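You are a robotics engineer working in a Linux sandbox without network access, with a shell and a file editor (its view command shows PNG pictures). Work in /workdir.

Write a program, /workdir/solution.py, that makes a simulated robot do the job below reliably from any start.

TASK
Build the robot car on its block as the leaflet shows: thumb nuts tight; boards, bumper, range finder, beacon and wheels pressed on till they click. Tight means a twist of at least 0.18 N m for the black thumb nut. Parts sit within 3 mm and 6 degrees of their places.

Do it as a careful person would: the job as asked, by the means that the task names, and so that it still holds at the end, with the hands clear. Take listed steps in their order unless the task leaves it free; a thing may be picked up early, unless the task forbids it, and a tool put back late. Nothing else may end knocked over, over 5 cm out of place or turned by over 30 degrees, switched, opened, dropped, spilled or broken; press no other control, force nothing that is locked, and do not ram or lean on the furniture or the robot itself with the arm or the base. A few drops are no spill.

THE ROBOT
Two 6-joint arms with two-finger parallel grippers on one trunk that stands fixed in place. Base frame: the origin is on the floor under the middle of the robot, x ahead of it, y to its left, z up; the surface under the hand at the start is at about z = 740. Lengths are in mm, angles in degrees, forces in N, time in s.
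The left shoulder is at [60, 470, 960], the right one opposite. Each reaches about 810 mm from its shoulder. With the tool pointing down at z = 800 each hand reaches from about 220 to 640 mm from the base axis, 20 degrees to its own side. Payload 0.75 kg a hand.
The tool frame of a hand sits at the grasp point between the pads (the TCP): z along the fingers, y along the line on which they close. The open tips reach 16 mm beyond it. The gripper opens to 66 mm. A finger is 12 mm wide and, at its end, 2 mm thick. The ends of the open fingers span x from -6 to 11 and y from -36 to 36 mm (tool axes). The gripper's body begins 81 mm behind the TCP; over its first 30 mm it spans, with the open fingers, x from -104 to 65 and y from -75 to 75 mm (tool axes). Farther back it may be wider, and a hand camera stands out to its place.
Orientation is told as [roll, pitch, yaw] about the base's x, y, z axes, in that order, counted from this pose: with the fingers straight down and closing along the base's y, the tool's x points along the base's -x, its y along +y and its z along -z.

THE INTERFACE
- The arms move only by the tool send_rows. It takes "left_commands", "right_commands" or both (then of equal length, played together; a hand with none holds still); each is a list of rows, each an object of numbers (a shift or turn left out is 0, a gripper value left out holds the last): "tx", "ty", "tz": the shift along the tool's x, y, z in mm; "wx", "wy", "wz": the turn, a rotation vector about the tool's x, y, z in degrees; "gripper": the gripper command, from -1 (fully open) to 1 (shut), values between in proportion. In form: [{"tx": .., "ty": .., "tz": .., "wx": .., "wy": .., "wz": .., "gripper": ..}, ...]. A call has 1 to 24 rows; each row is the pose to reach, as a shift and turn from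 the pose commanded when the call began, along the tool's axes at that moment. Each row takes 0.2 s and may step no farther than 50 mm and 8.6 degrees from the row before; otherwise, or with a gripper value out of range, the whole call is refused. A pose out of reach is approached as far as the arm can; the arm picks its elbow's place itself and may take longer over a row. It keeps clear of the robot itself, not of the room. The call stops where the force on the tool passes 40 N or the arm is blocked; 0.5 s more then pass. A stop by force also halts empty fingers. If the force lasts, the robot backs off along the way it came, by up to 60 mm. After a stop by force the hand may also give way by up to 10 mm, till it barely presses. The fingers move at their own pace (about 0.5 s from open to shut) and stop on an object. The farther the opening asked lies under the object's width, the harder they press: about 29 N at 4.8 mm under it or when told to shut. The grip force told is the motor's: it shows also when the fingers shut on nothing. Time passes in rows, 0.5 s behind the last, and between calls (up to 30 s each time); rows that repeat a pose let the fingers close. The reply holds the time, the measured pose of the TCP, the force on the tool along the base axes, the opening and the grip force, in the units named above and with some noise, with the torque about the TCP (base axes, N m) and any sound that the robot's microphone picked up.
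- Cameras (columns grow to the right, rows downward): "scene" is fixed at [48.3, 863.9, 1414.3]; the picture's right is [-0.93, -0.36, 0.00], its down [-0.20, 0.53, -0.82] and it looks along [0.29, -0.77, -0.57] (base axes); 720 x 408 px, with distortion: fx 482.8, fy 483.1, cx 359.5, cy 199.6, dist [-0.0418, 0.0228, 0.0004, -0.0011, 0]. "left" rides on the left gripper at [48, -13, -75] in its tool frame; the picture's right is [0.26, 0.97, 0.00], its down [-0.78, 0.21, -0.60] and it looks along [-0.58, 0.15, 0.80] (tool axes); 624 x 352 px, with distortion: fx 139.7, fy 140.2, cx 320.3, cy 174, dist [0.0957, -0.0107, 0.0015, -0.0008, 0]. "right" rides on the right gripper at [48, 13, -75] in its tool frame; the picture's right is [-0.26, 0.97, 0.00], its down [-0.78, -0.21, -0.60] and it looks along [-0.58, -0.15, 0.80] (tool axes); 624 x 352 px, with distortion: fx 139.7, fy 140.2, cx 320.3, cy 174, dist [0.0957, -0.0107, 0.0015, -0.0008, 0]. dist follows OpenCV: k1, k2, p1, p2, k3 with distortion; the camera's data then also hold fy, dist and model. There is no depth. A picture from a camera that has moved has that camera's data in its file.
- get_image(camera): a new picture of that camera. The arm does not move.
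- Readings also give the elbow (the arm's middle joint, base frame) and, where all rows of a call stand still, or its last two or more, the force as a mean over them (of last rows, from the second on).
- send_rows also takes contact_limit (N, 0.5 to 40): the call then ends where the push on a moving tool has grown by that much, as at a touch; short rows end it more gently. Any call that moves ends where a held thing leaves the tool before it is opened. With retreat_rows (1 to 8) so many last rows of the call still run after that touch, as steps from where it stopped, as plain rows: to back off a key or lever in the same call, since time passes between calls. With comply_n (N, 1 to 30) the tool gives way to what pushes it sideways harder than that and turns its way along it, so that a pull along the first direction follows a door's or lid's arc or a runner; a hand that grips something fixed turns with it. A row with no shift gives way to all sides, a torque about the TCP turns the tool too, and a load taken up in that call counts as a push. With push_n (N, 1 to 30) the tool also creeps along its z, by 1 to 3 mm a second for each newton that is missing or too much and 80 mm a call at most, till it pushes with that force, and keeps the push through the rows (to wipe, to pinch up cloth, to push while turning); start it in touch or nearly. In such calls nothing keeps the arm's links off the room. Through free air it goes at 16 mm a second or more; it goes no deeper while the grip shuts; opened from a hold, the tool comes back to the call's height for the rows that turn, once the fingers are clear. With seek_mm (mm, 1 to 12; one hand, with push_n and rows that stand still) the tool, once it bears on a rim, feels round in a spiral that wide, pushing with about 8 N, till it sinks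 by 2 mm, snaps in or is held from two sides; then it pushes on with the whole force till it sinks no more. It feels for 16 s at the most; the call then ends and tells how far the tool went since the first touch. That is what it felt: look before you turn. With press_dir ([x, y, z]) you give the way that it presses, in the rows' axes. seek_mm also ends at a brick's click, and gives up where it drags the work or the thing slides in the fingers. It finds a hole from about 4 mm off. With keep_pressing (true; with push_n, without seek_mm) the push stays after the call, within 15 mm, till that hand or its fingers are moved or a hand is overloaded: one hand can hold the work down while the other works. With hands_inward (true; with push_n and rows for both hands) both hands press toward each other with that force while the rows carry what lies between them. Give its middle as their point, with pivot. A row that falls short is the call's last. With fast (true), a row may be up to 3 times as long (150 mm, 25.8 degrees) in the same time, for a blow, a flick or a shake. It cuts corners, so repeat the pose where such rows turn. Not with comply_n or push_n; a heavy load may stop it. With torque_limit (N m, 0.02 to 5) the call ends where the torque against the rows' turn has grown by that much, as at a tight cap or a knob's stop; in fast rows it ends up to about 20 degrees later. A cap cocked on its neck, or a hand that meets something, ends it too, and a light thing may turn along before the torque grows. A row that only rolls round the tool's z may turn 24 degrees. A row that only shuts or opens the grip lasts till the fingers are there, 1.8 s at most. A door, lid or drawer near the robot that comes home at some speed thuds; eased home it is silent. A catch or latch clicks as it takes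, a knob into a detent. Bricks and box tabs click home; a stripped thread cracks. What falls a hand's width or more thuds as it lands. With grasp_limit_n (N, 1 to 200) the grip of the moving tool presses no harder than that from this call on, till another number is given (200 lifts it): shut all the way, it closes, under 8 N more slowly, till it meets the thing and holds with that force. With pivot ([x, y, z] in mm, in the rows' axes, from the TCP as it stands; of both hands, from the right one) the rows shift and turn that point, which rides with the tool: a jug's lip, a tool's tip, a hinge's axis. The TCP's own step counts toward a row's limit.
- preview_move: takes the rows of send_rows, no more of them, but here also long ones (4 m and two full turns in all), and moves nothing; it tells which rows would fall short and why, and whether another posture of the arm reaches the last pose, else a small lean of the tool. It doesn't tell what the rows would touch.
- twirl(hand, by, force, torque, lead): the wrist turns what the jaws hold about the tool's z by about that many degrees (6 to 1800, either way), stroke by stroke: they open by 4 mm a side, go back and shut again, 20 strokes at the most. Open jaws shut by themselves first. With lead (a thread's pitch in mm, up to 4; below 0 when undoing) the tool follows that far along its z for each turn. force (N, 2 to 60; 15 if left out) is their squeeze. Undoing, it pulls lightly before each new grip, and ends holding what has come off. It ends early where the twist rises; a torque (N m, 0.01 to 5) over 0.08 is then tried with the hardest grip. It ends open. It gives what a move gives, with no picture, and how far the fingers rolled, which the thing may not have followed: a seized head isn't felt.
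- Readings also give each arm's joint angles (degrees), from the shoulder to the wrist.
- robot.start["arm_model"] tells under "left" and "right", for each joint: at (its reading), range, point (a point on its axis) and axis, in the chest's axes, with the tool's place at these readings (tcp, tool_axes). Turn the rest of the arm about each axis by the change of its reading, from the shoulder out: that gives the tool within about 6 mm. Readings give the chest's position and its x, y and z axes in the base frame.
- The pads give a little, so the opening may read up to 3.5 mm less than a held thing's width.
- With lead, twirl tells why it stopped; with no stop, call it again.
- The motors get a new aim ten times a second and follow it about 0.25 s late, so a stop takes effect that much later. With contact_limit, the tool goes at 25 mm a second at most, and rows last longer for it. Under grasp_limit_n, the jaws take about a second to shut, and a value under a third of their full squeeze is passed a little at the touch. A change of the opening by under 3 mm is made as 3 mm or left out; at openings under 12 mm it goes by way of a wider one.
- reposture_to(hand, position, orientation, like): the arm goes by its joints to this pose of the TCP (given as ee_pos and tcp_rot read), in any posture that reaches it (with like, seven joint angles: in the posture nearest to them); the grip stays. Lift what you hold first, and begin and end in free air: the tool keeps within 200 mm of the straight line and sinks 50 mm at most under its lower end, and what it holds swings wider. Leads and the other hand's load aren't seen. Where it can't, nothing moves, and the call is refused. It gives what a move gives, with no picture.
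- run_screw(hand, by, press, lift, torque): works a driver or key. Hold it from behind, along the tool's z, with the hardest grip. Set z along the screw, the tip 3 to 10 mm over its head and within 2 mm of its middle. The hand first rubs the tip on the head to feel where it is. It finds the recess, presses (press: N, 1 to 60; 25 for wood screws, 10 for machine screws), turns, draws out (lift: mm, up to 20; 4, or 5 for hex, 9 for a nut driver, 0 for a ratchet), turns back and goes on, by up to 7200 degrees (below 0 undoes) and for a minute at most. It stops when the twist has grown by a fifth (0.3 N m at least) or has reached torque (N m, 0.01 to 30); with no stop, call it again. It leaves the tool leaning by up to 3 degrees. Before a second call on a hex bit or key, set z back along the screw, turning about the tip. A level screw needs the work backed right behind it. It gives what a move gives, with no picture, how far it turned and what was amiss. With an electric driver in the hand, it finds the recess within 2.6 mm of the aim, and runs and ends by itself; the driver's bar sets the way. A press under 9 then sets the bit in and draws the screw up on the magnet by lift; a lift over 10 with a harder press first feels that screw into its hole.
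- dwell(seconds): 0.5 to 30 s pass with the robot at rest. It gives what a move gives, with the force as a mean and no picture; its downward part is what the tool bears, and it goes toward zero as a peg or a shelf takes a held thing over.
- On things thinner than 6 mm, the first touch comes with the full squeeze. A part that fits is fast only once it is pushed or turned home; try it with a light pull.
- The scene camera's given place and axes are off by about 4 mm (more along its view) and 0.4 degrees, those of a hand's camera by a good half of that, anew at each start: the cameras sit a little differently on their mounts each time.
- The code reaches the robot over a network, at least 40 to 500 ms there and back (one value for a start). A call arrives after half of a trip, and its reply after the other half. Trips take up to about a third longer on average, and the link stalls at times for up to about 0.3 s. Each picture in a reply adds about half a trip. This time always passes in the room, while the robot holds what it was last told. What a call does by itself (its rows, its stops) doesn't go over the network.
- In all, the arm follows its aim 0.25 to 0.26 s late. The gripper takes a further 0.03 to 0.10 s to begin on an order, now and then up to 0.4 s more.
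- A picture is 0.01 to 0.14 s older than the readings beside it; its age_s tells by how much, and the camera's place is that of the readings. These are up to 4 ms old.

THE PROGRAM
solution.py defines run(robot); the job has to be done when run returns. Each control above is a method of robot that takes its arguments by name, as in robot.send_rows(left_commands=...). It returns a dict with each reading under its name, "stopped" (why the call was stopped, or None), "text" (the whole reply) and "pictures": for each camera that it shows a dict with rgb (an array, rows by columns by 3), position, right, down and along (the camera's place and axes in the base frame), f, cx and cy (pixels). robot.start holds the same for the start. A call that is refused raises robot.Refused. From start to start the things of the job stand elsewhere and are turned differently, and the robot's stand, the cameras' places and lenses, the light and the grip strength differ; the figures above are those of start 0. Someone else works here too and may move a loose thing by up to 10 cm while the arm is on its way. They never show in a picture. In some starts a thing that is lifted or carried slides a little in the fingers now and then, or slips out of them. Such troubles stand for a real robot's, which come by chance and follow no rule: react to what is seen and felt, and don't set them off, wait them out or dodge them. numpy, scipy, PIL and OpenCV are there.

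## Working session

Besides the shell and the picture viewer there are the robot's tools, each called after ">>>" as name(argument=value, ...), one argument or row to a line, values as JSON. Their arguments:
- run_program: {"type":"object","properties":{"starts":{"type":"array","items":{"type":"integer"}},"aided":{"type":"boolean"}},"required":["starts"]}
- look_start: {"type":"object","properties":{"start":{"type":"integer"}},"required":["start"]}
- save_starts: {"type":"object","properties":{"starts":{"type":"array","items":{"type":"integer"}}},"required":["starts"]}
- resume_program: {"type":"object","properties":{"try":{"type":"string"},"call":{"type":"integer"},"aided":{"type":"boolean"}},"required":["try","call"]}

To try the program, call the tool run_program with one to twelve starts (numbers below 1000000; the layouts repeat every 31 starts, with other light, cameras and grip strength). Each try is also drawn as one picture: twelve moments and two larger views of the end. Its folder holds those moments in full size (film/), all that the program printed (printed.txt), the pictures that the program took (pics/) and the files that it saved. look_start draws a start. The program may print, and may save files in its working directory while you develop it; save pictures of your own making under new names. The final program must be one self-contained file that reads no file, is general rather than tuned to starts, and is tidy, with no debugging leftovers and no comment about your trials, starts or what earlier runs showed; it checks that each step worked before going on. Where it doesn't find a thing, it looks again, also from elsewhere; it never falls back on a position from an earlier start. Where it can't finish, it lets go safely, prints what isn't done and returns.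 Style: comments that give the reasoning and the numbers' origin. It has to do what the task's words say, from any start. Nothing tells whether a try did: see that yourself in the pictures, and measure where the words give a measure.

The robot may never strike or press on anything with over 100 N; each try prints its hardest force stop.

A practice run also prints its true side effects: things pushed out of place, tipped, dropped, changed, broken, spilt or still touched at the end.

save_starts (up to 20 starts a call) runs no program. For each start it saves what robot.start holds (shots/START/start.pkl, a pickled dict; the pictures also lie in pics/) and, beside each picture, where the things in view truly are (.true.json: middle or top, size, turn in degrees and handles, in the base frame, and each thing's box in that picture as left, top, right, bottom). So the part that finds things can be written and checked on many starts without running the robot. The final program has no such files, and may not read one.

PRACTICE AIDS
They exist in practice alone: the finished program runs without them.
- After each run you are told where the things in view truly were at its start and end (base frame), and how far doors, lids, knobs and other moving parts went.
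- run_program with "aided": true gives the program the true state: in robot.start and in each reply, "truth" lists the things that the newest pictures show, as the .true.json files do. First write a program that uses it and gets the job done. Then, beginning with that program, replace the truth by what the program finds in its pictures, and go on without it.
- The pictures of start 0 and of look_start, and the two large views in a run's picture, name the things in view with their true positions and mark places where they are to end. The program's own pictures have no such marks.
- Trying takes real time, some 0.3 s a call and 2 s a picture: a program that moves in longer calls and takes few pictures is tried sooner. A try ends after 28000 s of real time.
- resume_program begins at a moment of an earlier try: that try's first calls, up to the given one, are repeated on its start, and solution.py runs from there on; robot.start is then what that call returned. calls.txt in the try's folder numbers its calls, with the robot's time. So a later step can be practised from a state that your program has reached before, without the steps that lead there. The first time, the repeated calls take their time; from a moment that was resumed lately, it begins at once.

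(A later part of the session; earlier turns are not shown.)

```bash
cd /workdir && wc -l src/*.py
```

```text
   160 src/a_geometry.py
   224 src/b_models.py
   278 src/c_vision.py
   164 src/d_search.py
   282 src/e_arm.py
   137 src/f_kit.py
   219 src/g_bench.py
   211 src/h_plan.py
   238 src/i_move.py
   316 src/j_build.py
  2229 total
```

```bash
cd /workdir && cat src/f_kit.py
```

```text
# ----------------------------------------------------------------------------------------------
# The parts: their places in the car and where they can be gripped.
# ----------------------------------------------------------------------------------------------

CHASSIS_TOP = 783.8
DECK_TOP = 44.5
ON_BACK = turn(Y * -90)
PINCH = np.array([2.6, 0.0, 14.0])      # the middle of the fingertips' faces, in the tool's axes


# Points of a fingertip's face that are 2.5 mm or more from its end.
PAD = grid((-1.5, 2.6, 6.8), [0], (13.5, 11, 8))
# A part stays in the jaws as they meet it, even if that is not square to its faces. 12 degrees of slant
# along the closing line bring the wrist 45 mm nearer to the shoulder, or out of a neighbour's way.
SLANTS = (0, 6, -6, 12, -12)


class Grip:
    """A pose of the tool in a part's frame, the width held there and the opening to come with.
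    In a rough grip the part may turn, so it only serves to bring the part nearer."""

    def __init__(self, T, width, spare, cost, slant=0, rough=False):
        self.T, self.width, self.opening = T, width, min(width + spare, FULLY_OPEN)
        self.cost, self.slant, self.rough = cost, abs(slant), rough


def pinches(axis, width, places, spare=14.0, cost=0.0, slants=SLANTS):
    """All grips that close along an axis on one of these places; the first place is the best."""
    grips = []
    for y, angle, slant in itertools.product((axis, -axis), range(0, 360, 6), slants):
        z = turn(axis * angle) @ (Y if axis[2] else Z)
        R = np.c_[np.cross(y, z), y, z] @ turn(X * slant)
        grips += [Grip(pose(place - R @ PINCH, R), width / np.cos(np.radians(slant)), spare,
                       cost + 0.04 * norm(np.subtract(place, places[0])) + abs(slant) / 4, slant) for place in places]
    return grips


class Part(Node):
    """seat is its place on the chassis, and entry how far out of that it meets its guides or stud.
    It looks the same every period degrees about its axis (0: it is round). push is the most that it
    gets to make it click, and thread how far it is screwed down, at 1 mm a turn. lying is how it is
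    turned when it lies on the table as it came."""

    def __init__(self, name, solids, seat, entry, grips, period=360, axis=Z, push=0, thread=0, lying=np.eye(3)):
        super().__init__(name, np.eye(4), solids)
        self.seat, self.entry, self.period, self.axis = flat(*seat), entry, period, axis
        self.grips = [grip for grip in grips if self.pinched(grip.T, grip.width)]
        self.push, self.thread, self.lying = push, thread, lying
        self.out = axis if axis[2] else axis * np.sign(seat[1])      # the way in which it would come off
        self.skin = surface(solids, 90)
        self.size = np.sqrt(self.skin[3] * len(self.skin[0]))
        self.found = self.fitted = False
        self.grip, self.votes = None, 0.0      # how it is held; how sure it is which way round it lies

    def pinched(self, tool, width):
        """Whether both fingertips bear on it, with the tool at this pose in its frame."""
        pads = apply(tool, np.vstack([PAD + Y * s * (width / 2 - 1) for s in SIDES]))
        return distance(self.solids, pads).reshape(2, -1).min(1).max() < 0.5

    def resting(self, R):
        """Its pose when it lies on the table, turned by R, with its middle over the origin."""
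        return pose((*-(R @ self.middle)[:2], TABLE_TOP - (self.corners @ R[2]).min()), R)

    def raised(self):
        """How high it is over the table."""
        return apply(self.world(), self.corners)[:, 2].min() - TABLE_TOP

    def twins(self, T):
        return [T @ pose(R=turn(self.axis * angle)) for angle in range(0, 360, self.period or 12)]

    def off(self, T):
        """By how many mm and degrees it is off a pose."""
        here = self.world()
        if not self.period:
            angle = np.degrees(np.arccos(min((here[:3, :3] @ self.axis) @ (T[:3, :3] @ self.axis), 1)))
        else:
            angle = min(norm(turn_of(inverse(twin) @ here)) for twin in self.twins(T))
        return norm(self.centre() - apply(T, self.middle)), angle

    def rests(self):
        """The turns in which it can lie: as it came, and on each face of its hull from which it takes
        a tilt of 10 degrees to topple it. Those that look alike count once."""
        hull, weight, rests = ConvexHull(self.corners), self.skin[0].mean(0), [self.lying]
        for *down, offset in np.unique(hull.equations.round(2), axis=0):
            R = Rotation.align_vectors(-Z, down)[0].as_matrix()
            points = (self.corners - weight) @ R.T
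            sole = ConvexHull(points[points[:, 2] < points[:, 2].min() + 0.6, :2], qhull_options="QJ")
            steady = -sole.equations[:, 2].max() > -points[:, 2].min() * np.tan(np.radians(10))
            if steady and all(T[2, :3] @ R[2] < 0.97 for rest in rests for T in self.twins(pose(R=rest))):
                rests.append(R)
        return rests


def kit():
    """In the leaflet's order."""
    motor = pinches(Y, 18.2, [(4, 0, 14), (9, 0, 16), (-9, 0, 14), (-20, 0, 13.5)]) + pinches(Z, 21.6, [(6, 0, 11)], cost=1, slants=[0])
    nut = pinches(Y, 25.4, [(0, 0, 10)], slants=[0])
    wheel = pinches(Y, 25.4, [(0, 0, 27), (0, 0, 29.5)])
    # The deck is wider than the jaws. They take the range finder's guides, which lie nearly in line
    # with its weight, and as low down as the lean allows: the guides are only 5 mm high.
    # The camera has to be on the outer side, or the deck would hide the car from it.
    deck = [grip for grip in pinches(X, 22.1, grid([-102.55], (13.2, -13.2), (7.1, 7.7, 8.3, 8.9)), spare=8,
                                     slants=[0])
            if grip.T[1, 0] * apply(grip.T, PINCH)[1] > 0]
    for grip in deck:
        grip.cost = apply(grip.T, PINCH)[2] - 7.1 + 20 * abs(grip.T[1, 2])      # leaning, it holds badly
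    return [
        Part("left motor", motor_model(1), (57.65, 42, 0), 8, motor),
        Part("right motor", motor_model(-1), (57.65, -42, 0), 8, motor),
        Part("cell pack", cells_model(), (5, 0, 0), 9, pinches(X, 29.6, grid([0], (0, 10, -10), [17]))
             + pinches(Y, 57.8, [(0, 0, 17)], cost=1) + pinches(Z, 29.6, [(0, 0, 15)], cost=1), 180),
        Part("motor clamp", clamp_model(), (75, 0, 17), 40,
             pinches(X, 22.4, grid([0], (0, 12, -12, 24, -24), (5.5, 7)))
             + [grip for s in SIDES for grip in pinches(Y, 23.8, grid([0], [s * 28], (14.5, 16.5)), cost=2)], 180),
        Part("bumper", bumper_model(), (-102, 0, 0), 5, pinches(X, 17.5, grid([-2], (0, 12, -12), [13]))
             + pinches(Z, 19.8, [(0, 0, 10)], cost=1), push=33),
        Part("driver board", driver_model(), (-41, 0, 0), 6, pinches(X, 43, grid([0], [0], (4, 5.5)))
             + pinches(Y, 43, grid([0], [0], (4, 5.5))), push=25),
        Part("long spacer", spacer_model(40), (-75, 0, 0), 57, pinches(Y, 15.6, [(0, 0, 28), (0, 0, 20)], slants=[0]), 0),
        Part("short spacer", spacer_model(13), (75, 0, 27), 30, pinches(Y, 15.6, [(0, 0, 7.5)], slants=[0]), 0),
        Part("deck", deck_model(), (0, 0, 40), 17, deck),
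        Part("front nut", nut_model(), (-75, 0, DECK_TOP), 12.5, nut, 0, thread=6),
        Part("rear nut", nut_model(), (75, 0, DECK_TOP), 12.5, nut, 0, thread=6),
        Part("controller board", controller_model(), (27.2, 0, DECK_TOP), 5,
             pinches(X, 60.6, grid([0], (0, 10, -10, 20, -20), (4.5, 6))), push=21),
        Part("breadboard", breadboard_model(), (-35.85, 0, DECK_TOP), 5,
             pinches(X, 44, grid([0], (0, 6, -6, 12, -12), (5.5, 7))), push=25),
        Part("battery", battery_model(), (101.15, 0, DECK_TOP), 18, pinches(Y, 26, [(0, 0, 32), (0, 0, 25), (0, 0, 39)])
             + pinches(X, 17, [(0, 0, 32), (0, 0, 25)]), 180),
        Part("beacon", beacon_model(), (-74.8, -30, DECK_TOP), 5, pinches(Y, 16.2, [(0, 0, 20)]), 0,
             push=17, lying=ON_BACK),
        Part("range finder", finder_model(), (-104.05, 0, DECK_TOP), 5, pinches(Y, 44.8, [(2, 0, 18.2)]),
             push=21, lying=ON_BACK),
        Part("left wheel", wheel_model(), (78.7, 70, 11), 7, wheel, 0, Y, push=17),
        Part("right wheel", wheel_model(), (78.7, -70, 11), 7, wheel, 0, Y, push=17)]
```

```bash
cd /workdir && cat src/h_plan.py
```

```text
# ----------------------------------------------------------------------------------------------
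# Planning: which hand takes a part how, and where it is set down if one grip can't do it all.
# ----------------------------------------------------------------------------------------------

def finger_points(s):
    """Points on a finger: rings round the wedge, close together at its tip, and some on the rest."""
    wedge, *rest = finger_model(s)
    tip, waist = wedge.corners[[0, 1, 3, 2]], wedge.corners[[4, 5, 7, 6]]
    rings = [tip + (waist - tip) * share for share in (0, 0.05, 0.1, 0.17, 0.25, 0.35, 0.47, 0.6, 0.8, 1)]
    return np.vstack([ring + (np.roll(ring, 1, 0) - ring) * share for ring in rings for share in (0, 1 / 3, 2 / 3)]
                     + [surface(rest, 60)[0]] + [solid.corners for solid in rest])


# The rail, the hand camera, the housing opposite it and the wrist, within the span that the task tells.
BODY = [box((-25, 25), (-75, 75), (-111, -81), DARK), box((25, 66), (-30, 30), (-111, -70), DARK),
        box((-104, -25), (-35, 35), (-135, -90), DARK), box((-35, 35), (-35, 35), (-240, -111), DARK)]
FINGER_POINTS = [finger_points(s) for s in SIDES]
BODY_POINTS = np.vstack([surface(BODY, 200)[0]] + [solid.corners for solid in BODY])
STEEPEST = 62.0         # degrees from upright; beyond it the rail meets the table
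RELEASE = 5.0           # mm that the jaws open to let go
LIFT, HOVER = 22.0, 14.0    # mm that a part is lifted off the table, and held over its entry
NUT_PLAY = 6.0          # mm that the jaws open to go back round a nut
LEG_RISK = 3.0          # each grip and set-down is a risk of its own, as much as a very awkward posture
STANDOFF = 45.0         # mm from which the hand looks at a thing and comes in


def hand_points(opening):
    """The hand's outside, and the room each point needs: more, the farther it is from the tips."""
    points = np.vstack([p + Y * s * opening / 2 for s, p in zip(SIDES, FINGER_POINTS)] + [BODY_POINTS])
    return points, np.minimum(0.06 * (16 - points[:, 2]), 7)


OUTLINE = hand_points(30)[0][ConvexHull(hand_points(30)[0]).vertices]


def clearance(obstacles, points, margins=0.0, enough=15.0):
    """The least room between these points and the obstacles, beyond the margins."""
    margins, least = np.broadcast_to(margins, len(points)), enough
    for node in obstacles:
        p = apply(inverse(node.world()), points)
        near = np.maximum(node.low - p, p - node.high).max(1) - margins < least
        if near.any():
            least = min(least, (distance(node.solids, p[near]) - margins[near]).min())
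    return least


def backed(T, by):
    return T @ flat(0, 0, -by)


def strain(arm, tools, rise):
    """How awkward it is for an arm to take these poses and to rise from them; inf if it can't.
    Near the stretched arm a millimetre takes degrees of the shoulder, which has the most friction."""
    raised = tools.copy()
    raised[..., 2, 3] += rise
    q = arm.joints(np.array([tools, raised]))
    lean = np.degrees(np.arccos(np.clip(-tools[..., 2, 2], -1, 1)))
    room = np.minimum(q - LOWEST, HIGHEST - q).min((0, -1))
    cost = ((lean / 45) ** 2 + (q[0, ..., 5] / 250) ** 2 + 5 / (np.abs(room) + 1)
            + 4 * np.exp((LOWEST[2] - q[..., 2].min(0)) / 12))
    return np.where((lean < STEEPEST) & (room > 1.2), cost, np.inf)


class Leg:
    """One hand carries a part, held by a grip, from one pose to another; the last leg ends in its seat."""

    def __init__(self, part, arm, grip, start, end, last, cost):
        self.part, self.arm, self.grip = part, arm, grip
        self.start, self.end, self.last, self.cost = start, end, last, cost


def efforts(arms, tools, rise):
    """The strain of these poses for one arm, then for the other; inf where the hand meets the table."""
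    cost = np.full((len(arms), len(tools)), np.inf)
    possible = np.nonzero(tools[:, 2, 2] < 0)[0]
    possible = possible[(tools[possible, 2, :3] @ OUTLINE.T).min(1) + tools[possible, 2, 3] > TABLE_TOP]
    cost[:, possible] = [strain(arm, tools[possible], rise) for arm in arms]
    return cost.ravel()


def crowding(part, T, grip, seated, obstacles):
    """The cost of the hand's lack of room at a pose of the part, and on its way in or out."""
    points, margins = hand_points(min(grip.opening, grip.width + RELEASE) if seated else grip.opening)
    swept = np.vstack([apply(backed(grip.T, by), points) for by in (0, 20, STANDOFF)])
    own = clearance([part], apply(part.world(), swept), 0.0, 4.0)
    aside = part.out * (1, 1, 0) * RELEASE * seated              # a wheel clicks before it is quite home
    room = clearance(obstacles, apply(T, swept) + aside, np.tile(margins, 3), 4.0) if own > 0.3 else 0
    return 0.25 * (4 - room) + max(1.5 - own, 0) if room > 0.3 else np.inf


def cheapest(arms, part, grips, stops, goals, obstacles):
    """The first leg of the cheapest chain of up to three from where the part is, by way of stops, to
    one of the goals; with no goals, to any stop.

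    cost holds a row for each pose of the part and a column for each hand and grip. Room for the
    hand is dear to work out, so it is only added where the cheapest chain passes.
    """
    starts = part.twins(part.world())
    poses = np.array(starts + stops + goals)
    kind = np.repeat([0, 1, 2], [len(starts), len(stops), len(goals)])
    holds = np.array([grip.T for grip in grips])
    cost = np.array([efforts(arms, T @ holds, part.entry + HOVER if k == 2 else LIFT) for T, k in zip(poses, kind)])
    cost += np.tile([grip.cost for grip in grips], len(arms))
    turned_over = poses[:, 2, :3] @ poses[0, 2, :3] < 0.99
    cost[np.ix_((kind == 2) | turned_over, np.tile([grip.rough for grip in grips], len(arms)))] = np.inf
    columns = np.nonzero(np.isfinite(cost).sum(0) > 1)[0]
    cost, checked = cost[:, columns], set()
    while len(columns):
        total, trail, best = np.where(kind == 0, 0.0, np.inf), [], (np.inf, 0, 0)
        for depth in range(3 if stops and goals else 1):
            rows = np.nonzero(total + LEG_RISK < best[0])[0]
            if not len(rows):
                break
            taken = total[rows, None] + cost[rows]
            left = taken.min(0) + cost + LEG_RISK
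            trail.append((rows[taken.argmin(0)], left.argmin(1)))
            total = left.min(1)
            finished = np.where(kind == kind[-1], total, np.inf)
            best = min(best, (finished.min(), depth, finished.argmin()))
            total[kind != 1] = np.inf
        if not np.isfinite(best[0]) or kind[-1] == 0:
            break
        chain, end = [], best[2]
        for came_from, held_by in trail[best[1]::-1]:
            chain.append((came_from[held_by[end]], held_by[end], end))
            end = chain[-1][0]
        fresh = {(row, column) for a, column, b in chain for row in (a, b)} - checked
        for row, column in fresh or [chain[-1][:2]]:
            arm, grip = arms[columns[column] // len(grips)], grips[columns[column] % len(grips)]
            if not fresh:
                return Leg(part, arm, grip, poses[row], poses[chain[-1][2]], kind[chain[-1][2]] == 2, best[0])
            cost[row, column] += crowding(part, poses[row], grip, kind[row] == 2, obstacles)
            if arm.over_platform(arm.joints(poses[row] @ grip.T), np.vstack([OUTLINE, OUTLINE - Z * STANDOFF])) < 3:
                cost[row, column] = np.inf
        checked |= fresh
    return None


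def askew(part):
    """The level grips, turned about the vertical: with them the tool can lean toward a far part that
    lies across its way."""
    up, grips = part.world()[2, :3], []
    for grip, yaw in itertools.product(part.grips, (15, -15, 30, -30, 45, -45)):
        width = (grip.width + 10 * np.sin(np.radians(abs(yaw)))) / np.cos(np.radians(yaw))      # a tip is 10 wide
        if abs(grip.T[:3, 1] @ up) < 0.05 and grip.T[:3, 2] @ up < -0.4 and width < FULLY_OPEN - 3:
            pinch = pose(apply(grip.T, PINCH))
            grips.append(Grip(pinch @ pose(R=turn(up * yaw)) @ inverse(pinch) @ grip.T, width, 12,
                              grip.cost + 3 + abs(yaw) / 10, rough=True))
    return grips


def free_poses(part, rests, obstacles):
    """Poses on the table with room round the part and its grip near both arms: for each of these
    rests and each yaw the best three."""
    free = np.uint8(relief(obstacles) == 0)
    free[:TABLE_AREA[0][0] - MAP_CORNER[0]] = 0
    room = cv2.distanceTransform(free, cv2.DIST_L2, 3)
    places, poses = lattice((230, 470), (-210, 210), 10), []
    for R in rests:
        for yaw in range(0, 360, 15):
            T = part.resting(turn(Z * yaw) @ R)
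            T = shifted(T, -apply(T @ part.grips[0].T, PINCH) * (1, 1, 0))
            least = room[on_map(places[:, None] + apply(T, np.vstack([part.skin[0], part.corners[::3]])))].min(1)
            worth = np.where(least > 8, np.minimum(least, 40) - 0.15 * np.linalg.norm(places - (310, 0, 0), axis=1), -np.inf)
            for _ in range(3):
                if np.isfinite(worth.max()):
                    poses.append(shifted(T, places[worth.argmax()]))
                    worth[np.linalg.norm(places - places[worth.argmax()], axis=1) < 50] = -np.inf
    return poses


def plan(arms, part, goals, obstacles):
    """The next leg of a part's way to one of the goals, or None."""
    leg = cheapest(arms, part, part.grips, [], goals, obstacles) if goals else None
    if leg is not None and leg.cost < 3 * LEG_RISK + 0.5:        # two legs cost that much at best
        return leg
    # It is set down as it lies now, or upright; only if that doesn't do, on any face.
    rests = part.rests()
    now = max((T[:3, :3] for R in rests for T in part.twins(pose(R=R))), key=lambda R: R[2] @ part.world()[2, :3])
    for choice in ([now] + [np.eye(3)] * int(now[2, 2] < 0.7 and part.axis[2]), [now] + rests):
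        if leg := cheapest(arms, part, part.grips + askew(part), free_poses(part, choice, obstacles), goals, obstacles):
            break
    return leg


def stroke(arms, nut, seat, obstacles):
    """The hand, the grip and the yaws with which a nut on its stud can be turned farthest at a time.

    A hand that has to lean to reach the nut swings round it on a cone.
    """
    yaws, best = np.arange(0, -720, -4), (0, None)
    turns = np.array([seat @ flat(0, 0, 0, yaw) for yaw in yaws])
    points, margins = hand_points(nut.grips[0].width + NUT_PLAY)
    for grip in sorted((g for g in nut.grips if g.T[2, 2] < -0.5 and g.T[1, 1] > 0), key=lambda g: g.T[2, 2]):
        tools = turns @ grip.T
        for arm in arms:
            good = strain(arm, tools, nut.thread + 6) < 3.2
            if min(good.sum() * 2, 300) <= best[0]:
                continue
            room = [ok and clearance(obstacles, apply(T, points), margins, 1.0) >= 1
                    for ok, T in zip(good[:90], tools)]
            good &= np.tile(room, 2)
            joined = good[1:] & good[:-1] & (np.abs(np.diff(arm.joints(tools), axis=0)).max(1) < 15)
            ends = np.nonzero(np.diff(np.r_[0, joined, 0]))[0].reshape(-1, 2)
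            for first, last in ends:
                spare = max(last - first - 75, 0) // 2
                run = yaws[first + spare:last + 1 - spare]
                best = max(best, (min(run[0] - run[-1], 300), (arm, grip, run)), key=lambda b: b[0])
    return best[1]
```

```bash
cd /workdir && cat src/i_move.py
```

```text
# ----------------------------------------------------------------------------------------------
# Handling: taking a part up, carrying it and letting it go.
# ----------------------------------------------------------------------------------------------

ROOM = 20.0             # mm kept from everything on a long move; the joints trail by up to half of it
MOVED = 125.0           # mm round its place in which a part is looked for first: it may be moved by 100
# Six-steps in the tool's axes: how a part sits off in the jaws as a rule (it can pivot about y), and how
# it may have slid along the pads or been wrenched round.
IN_GRIP = np.array([0.7, 0.4, 0.5, 0.5, 2, 0.7])
SLIDES = grid(evenly(9, 1.5), [0], evenly(9, 1.5) + 3, [0], evenly(15, 3), [0])
WRENCHES = grid([0], [0], evenly(1.5, 1.5), evenly(9, 1.5), evenly(3, 3), evenly(9, 1.5))
# Six-steps in the room's axes: how a part may have come to lie on a rim.
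SHIFTS = grid(evenly(6, 1.5), evenly(6, 1.5), evenly(7.5, 1.5) + 1.5, [0], [0], [0])
TILTS = grid([0], [0], evenly(3, 1.5), evenly(12, 4), evenly(12, 4), evenly(15, 3))


def clearly_better(agreement, than):
    return agreement > 1.3 * than + 0.05


class Handler(Bench):

    def obstacles(self, but=None):
        return [node for node in self.known() + self.unseen if node is not but]

    def use(self, arm):
        """Make room for this arm."""
        for other in self.arms:
            if other is not arm and norm(other.tool.T[:3, 3] - station(other.side, *PARKED)[:3, 3]) > 60:
                self.travel(other, station(other.side, *PARKED))

    def travel(self, arm, goal, width=None):
        """Go to a pose by the lowest arc that keeps clear; the shoulder lifts it in the middle."""
        points = hand_points(max(arm.width, width or 0))[0][::2]
        if arm.held:
            points = np.vstack([points, apply(arm.held.T, np.vstack([arm.held.corners, arm.held.skin[0]]))])
        obstacles, t = self.obstacles(arm.held), np.linspace(0, 1, 25)
        best = (-np.inf, None)
        for lift in (0, 2, 4, 7, 10, 14, 20, 28):
            wait = min(lift / 30, 0.2)
            path = arm.q + np.outer(np.clip((t - wait) / (1 - 2 * wait), 0, 1), arm.joints(goal) - arm.q)
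            path[:, 1] -= lift * np.minimum(1, np.minimum(t, 1 - t) / 0.3)
            swept = np.array([apply(arm.true_pose(q), points) for q in path])
            room = np.array([min(clearance(obstacles, p, 0.0, ROOM), arm.over_platform(q, points) + 8)
                             for p, q in zip(swept, path)])
            near_ends = [room[k] - 2 + 0.15 * np.linalg.norm(swept[:, 0] - swept[k, 0], axis=1) for k in (0, -1)]
            best = max(best, ((room - np.minimum(ROOM, np.minimum(*near_ends))).min(), path), key=lambda b: b[0])
            if best[0] >= 0:
                break
        note("travel", arm.side, best[0], arm.tool.T[:3, 3].round(), goal[:3, 3].round()) if best[0] < 0 else None
        self.check(arm, arm.follow(best[1], width=width))

    def check(self, arm, stopped):
        if arm.held and arm.width < 5:
            raise Failed(f"the {arm.held.name} fell out of the jaws")
        if stopped:
            raise Failed(f"the {arm.side} arm was stopped ({stopped})")

    def go(self, arm, goal, pace=0.4, free=True):
        self.check(arm, arm.follow(arm.line(goal), pace, free=free))

    # Looking.

    def scene(self, arm, part):
        return self.with_last(part) + arm.fingers

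    def inspect(self, arm, part, reaches=(6, 3), view=None):
        """Fit the tool and this part to a picture. Returns how well the part agrees."""
        view = view or arm.view()
        wanted = [node for node in self.car() + [self.studs] if node is not part] + [part]
        before, was = arm.tool.T, part.T  # dev
        agreement = arm.sight(view, self.scene(arm, part), [part], wanted, reaches)
        debug(self, arm, view, self.scene(arm, part), part, agreement, before, was)
        return agreement[part][0]

    def jostle(self, part, views, nodes):
        """Fit a part that may lie askew on something, near where it is taken to be."""
        for view, steps in itertools.product(views[:1], (SHIFTS, TILTS)):
            snap(view, nodes, [part], part, steps @ adjoint(inverse(part.world()) @ pose(part.centre())).T, 20)
        part.expect((2, 2, 2, 4, 4, 4), pose(part.centre()))
        return fit(views, nodes, [part], [part], (6, 4, 3))[part][0]

    def around(self, place, radius):
        cells = lattice((-radius, radius), (-radius, radius), 4)
        return cells[np.linalg.norm(cells, axis=1) <= radius] + (*place[:2], 0)

    def still_there(self, arm, part, view):
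        """Whether no other place near by suits the part clearly better than the one remembered."""
        evidence = [Evidence(view, self.with_last(part)[:-1], arm.fingers)]
        remembered, places = part.T, self.around(part.centre(), MOVED) + Z * part.raised()
        stayed = self.fit_on_table(part, remembered, evidence, (12, 6, 3))
        there = part.T
        score, T = self.guess(part, evidence, places, remembered[:3, :3])
        moved, part.T = (0, there) if T is None else self.judge(part, T, evidence)
        shift, angle = part.off(there)
        note("there?", part.name, stayed, "else", score, moved, shift, angle)
        part.T = there
        return stayed > AGREES / 2 and (moved < max(AGREES, 1.25 * stayed) or (shift < 4 and angle < 10))

    def look_for(self, part):
        """Look from above round the place where a part was last, then over the whole table."""
        part.attach(None)
        part.found, part.votes, evidence, last = False, 0.0, [], part.T
        tops = cv2.dilate(relief([node for node in self.known() if node is not self.leaflet]), np.ones((9, 9)))
        place = part.centre() * (1, 1, 0) + Z * (TABLE_TOP + tops[on_map(part.centre())])
        near = [(arm, T) for arm in sorted(self.arms, key=lambda a: norm(SHOULDERS[a.side] - place))
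                for T in self.viewpoints(arm, place, 190, (-110, 0, 110))]
        everywhere = [(arm, station(arm.side, *s)) for arm in self.arms for s in SURVEY]
        for stops, cells in ((near[:3], self.around(place, 1.5 * MOVED)),
                             (everywhere, lattice(*TABLE_AREA, 5) + Y * self.chassis.T[1, 3])):
            for arm, T in stops:
                self.use(arm)
                self.travel(arm, T, FULLY_OPEN)
                evidence.append(self.glance(arm))
            places = np.unique(np.vstack([cells, cells + Z * tops[on_map(cells)][:, None]]), axis=0)
            agreement, part.T = max(self.candidates(part, last, evidence, places), key=lambda c: c[0])
            if agreement > AGREES:
                part.found = True
                return
        part.T = last
        raise Failed(f"the {part.name} can't be found")

    def candidates(self, part, last, evidence, places):
        """Poses at which a lost part may be, with how well they agree. The less likely ones count less:
        that it has fallen over, or lies askew."""
        guesses = [(last, 1.0)]
        for k, R in enumerate(part.rests()):
            left = places
            for _ in range(3):
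                T = self.guess(part, evidence, left, R)[1]
                if T is not None:
                    guesses.append((T, 0.85 if k else 1.0))
                    left = left[np.linalg.norm((left - apply(T, part.middle))[:, :2], axis=1) > 20]
        for T, likely in guesses:
            part.T = last
            agreement, part.T = self.judge(part, T, evidence)
            note("seek", part.name, likely, agreement, part.centre().round(), part.raised()) if agreement > 0.12 else None
            yield agreement * likely, part.T
            agreement = self.jostle(part, showing(part, evidence)[:3], self.with_last(part))
            note("seek askew", agreement, part.centre().round(), part.raised()) if agreement > 0.2 else None
            yield agreement * likely * 0.7 * (part.raised() > -3), part.T

    def watch(self, arm, share=1.0):
        """See how the held part sits in the jaws. One picture hardly tells how far it has gone along the
        camera's view, so a slide is rather taken to go the way of its weight."""
        part, pinch = arm.held, arm.tool.T @ pose(PINCH)
        if part.grip.rough:
            return
        view, nodes, was = arm.view(), self.scene(arm, part), part.T
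        play = IN_GRIP + (0, 0, 0, part.grip.slant / 3, 0, 0)
        part.expect(play, pinch)
        still, moved = fit([view], nodes, [part], [part], (5, 3))[part][0], []
        for steps, looser in ((SLIDES, (1.5, 1, 2, 1, 3, 1)), (WRENCHES, (1, 1, 1, 4, 1, 3))):
            part.T, shifts = was, steps[:, :3] @ pinch[:3, :3].T
            odds = 1 - 0.025 * np.linalg.norm(shifts[:, :2], axis=1) - 0.005 * np.abs(shifts[:, 2])
            snap(view, nodes, [part], part, steps @ adjoint(inverse(part.world()) @ pinch).T, 28, odds)
            part.expect(play * looser, pinch)
            moved.append((fit([view], nodes, [part], [part], (8, 5, 3))[part][0], part.T))
        agreement, part.T = max(moved, key=lambda m: m[0])
        if clearly_better(agreement, still):
            note("SLID", part.name, still, np.array([m[0] for m in moved]), step_of(inverse(pose(PINCH)) @ part.T @ inverse(was) @ pose(PINCH)), arm.width)
        else:
            part.T = was
        part.expect(play * share, pinch)
        if self.inspect(arm, part, (5, 3), view) < AGREES / 2:
            raise Failed(f"the {part.name} doesn't show where it should be in the jaws")

    # Gripping and letting go.

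    def approach(self, leg):
        """Bring the hand over the part and look. Returns whether it lies the way round that was planned for."""
        arm, part = leg.arm, leg.part
        part.T = leg.start
        self.use(arm)
        self.travel(arm, backed(part.T @ leg.grip.T, STANDOFF), leg.grip.opening)
        view = arm.view()
        if not self.still_there(arm, part, view):
            raise Failed(f"the {part.name} isn't where it was")
        part.expect(ON_TABLE, pose(part.centre()))
        self.inspect(arm, part, view=view)
        if part is self.breadboard:           # only its nubs tell its ends apart
            part.votes += rather(view, self.scene(arm, part), part, part.T @ flat(0, 0, 0, 180))
            note("FLIP" if part.votes < 0 else "votes", part.votes / 1e4)
            if part.votes < 0:
                part.T, part.votes = part.T @ flat(0, 0, 0, 180), -part.votes
                return False
        return True

    def pick(self, arm, part, grip):
        self.go(arm, backed(part.T @ grip.T, 16))
        part.expect((1.5, 1.5, 0.3, 0.2, 0.2, 2), pose(part.centre()))
        if self.inspect(arm, part) < AGREES / 2:
            raise Failed(f"the {part.name} isn't where it was")
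        arm.settle(backed(part.T @ grip.T, 16), (1, 1, 3), PINCH, 3)
        arm.settle(part.T @ grip.T, (1.2, 1.2, 1.0), PINCH, 4)
        note("gripping", part.name, arm.miss(part.T @ grip.T, PINCH))
        if part is self.deck:                 # the tips go down on it, to get all the height of the guides
            self.go(arm, shifted(part.T @ grip.T, -Z * 3), 0.2, free=False)
        arm.grip(0)
        note("width", arm.width, grip.width)
        if not (7 if grip.rough else grip.width - 5.7) < arm.width < grip.width + 2.3:      # the pads give by 1.7
            raise Failed(f"the jaws didn't get the {part.name}")
        # The jaws have centred it and turned it square to themselves.
        six = step_of(inverse(arm.tool.T) @ part.T @ grip.T) * (1, 0, 1, 0, 1, 0)
        part.T, part.parent, part.grip, arm.held = step(six) @ inverse(grip.T), arm.tool, grip, part
        self.go(arm, shifted(arm.tool.T, Z * LIFT))
        self.watch(arm)

    def holding(self, arm, T):
        """The tool's pose at which the held part has the pose T."""
        return T @ inverse(arm.held.T)

    def has_room(self, arm, T):
        """Whether the hand can put the part there as it really holds it."""
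        tool = self.holding(arm, T)
        room = clearance(self.obstacles(arm.held), apply(tool, hand_points(arm.width)[0]))
        note("room", room, arm.joints(tool)) if room < 0.5 or not arm.reaches(tool) else None
        return arm.reaches(tool, -2.5) and room > -1.5

    def let_go(self, arm, opening, parent=None):
        if arm.held:
            arm.held.attach(parent)
        arm.held = None
        arm.grip(opening)
        arm.follow(arm.line(backed(arm.tool.T, STANDOFF)), 0.4)

    def set_down(self, arm, T):
        part = arm.held
        self.travel(arm, self.holding(arm, shifted(T, Z * LIFT)))
        self.watch(arm)
        self.go(arm, self.holding(arm, shifted(T, -Z * 1.5)), 0.25, free=False)
        self.let_go(arm, max(arm.width + 14, part.grip.opening))
        part.T, part.found = T, not part.grip.rough
        if part.found:
            part.expect(ON_TABLE, pose(part.centre()))
            self.inspect(arm, part, (8, 5, 3))
```

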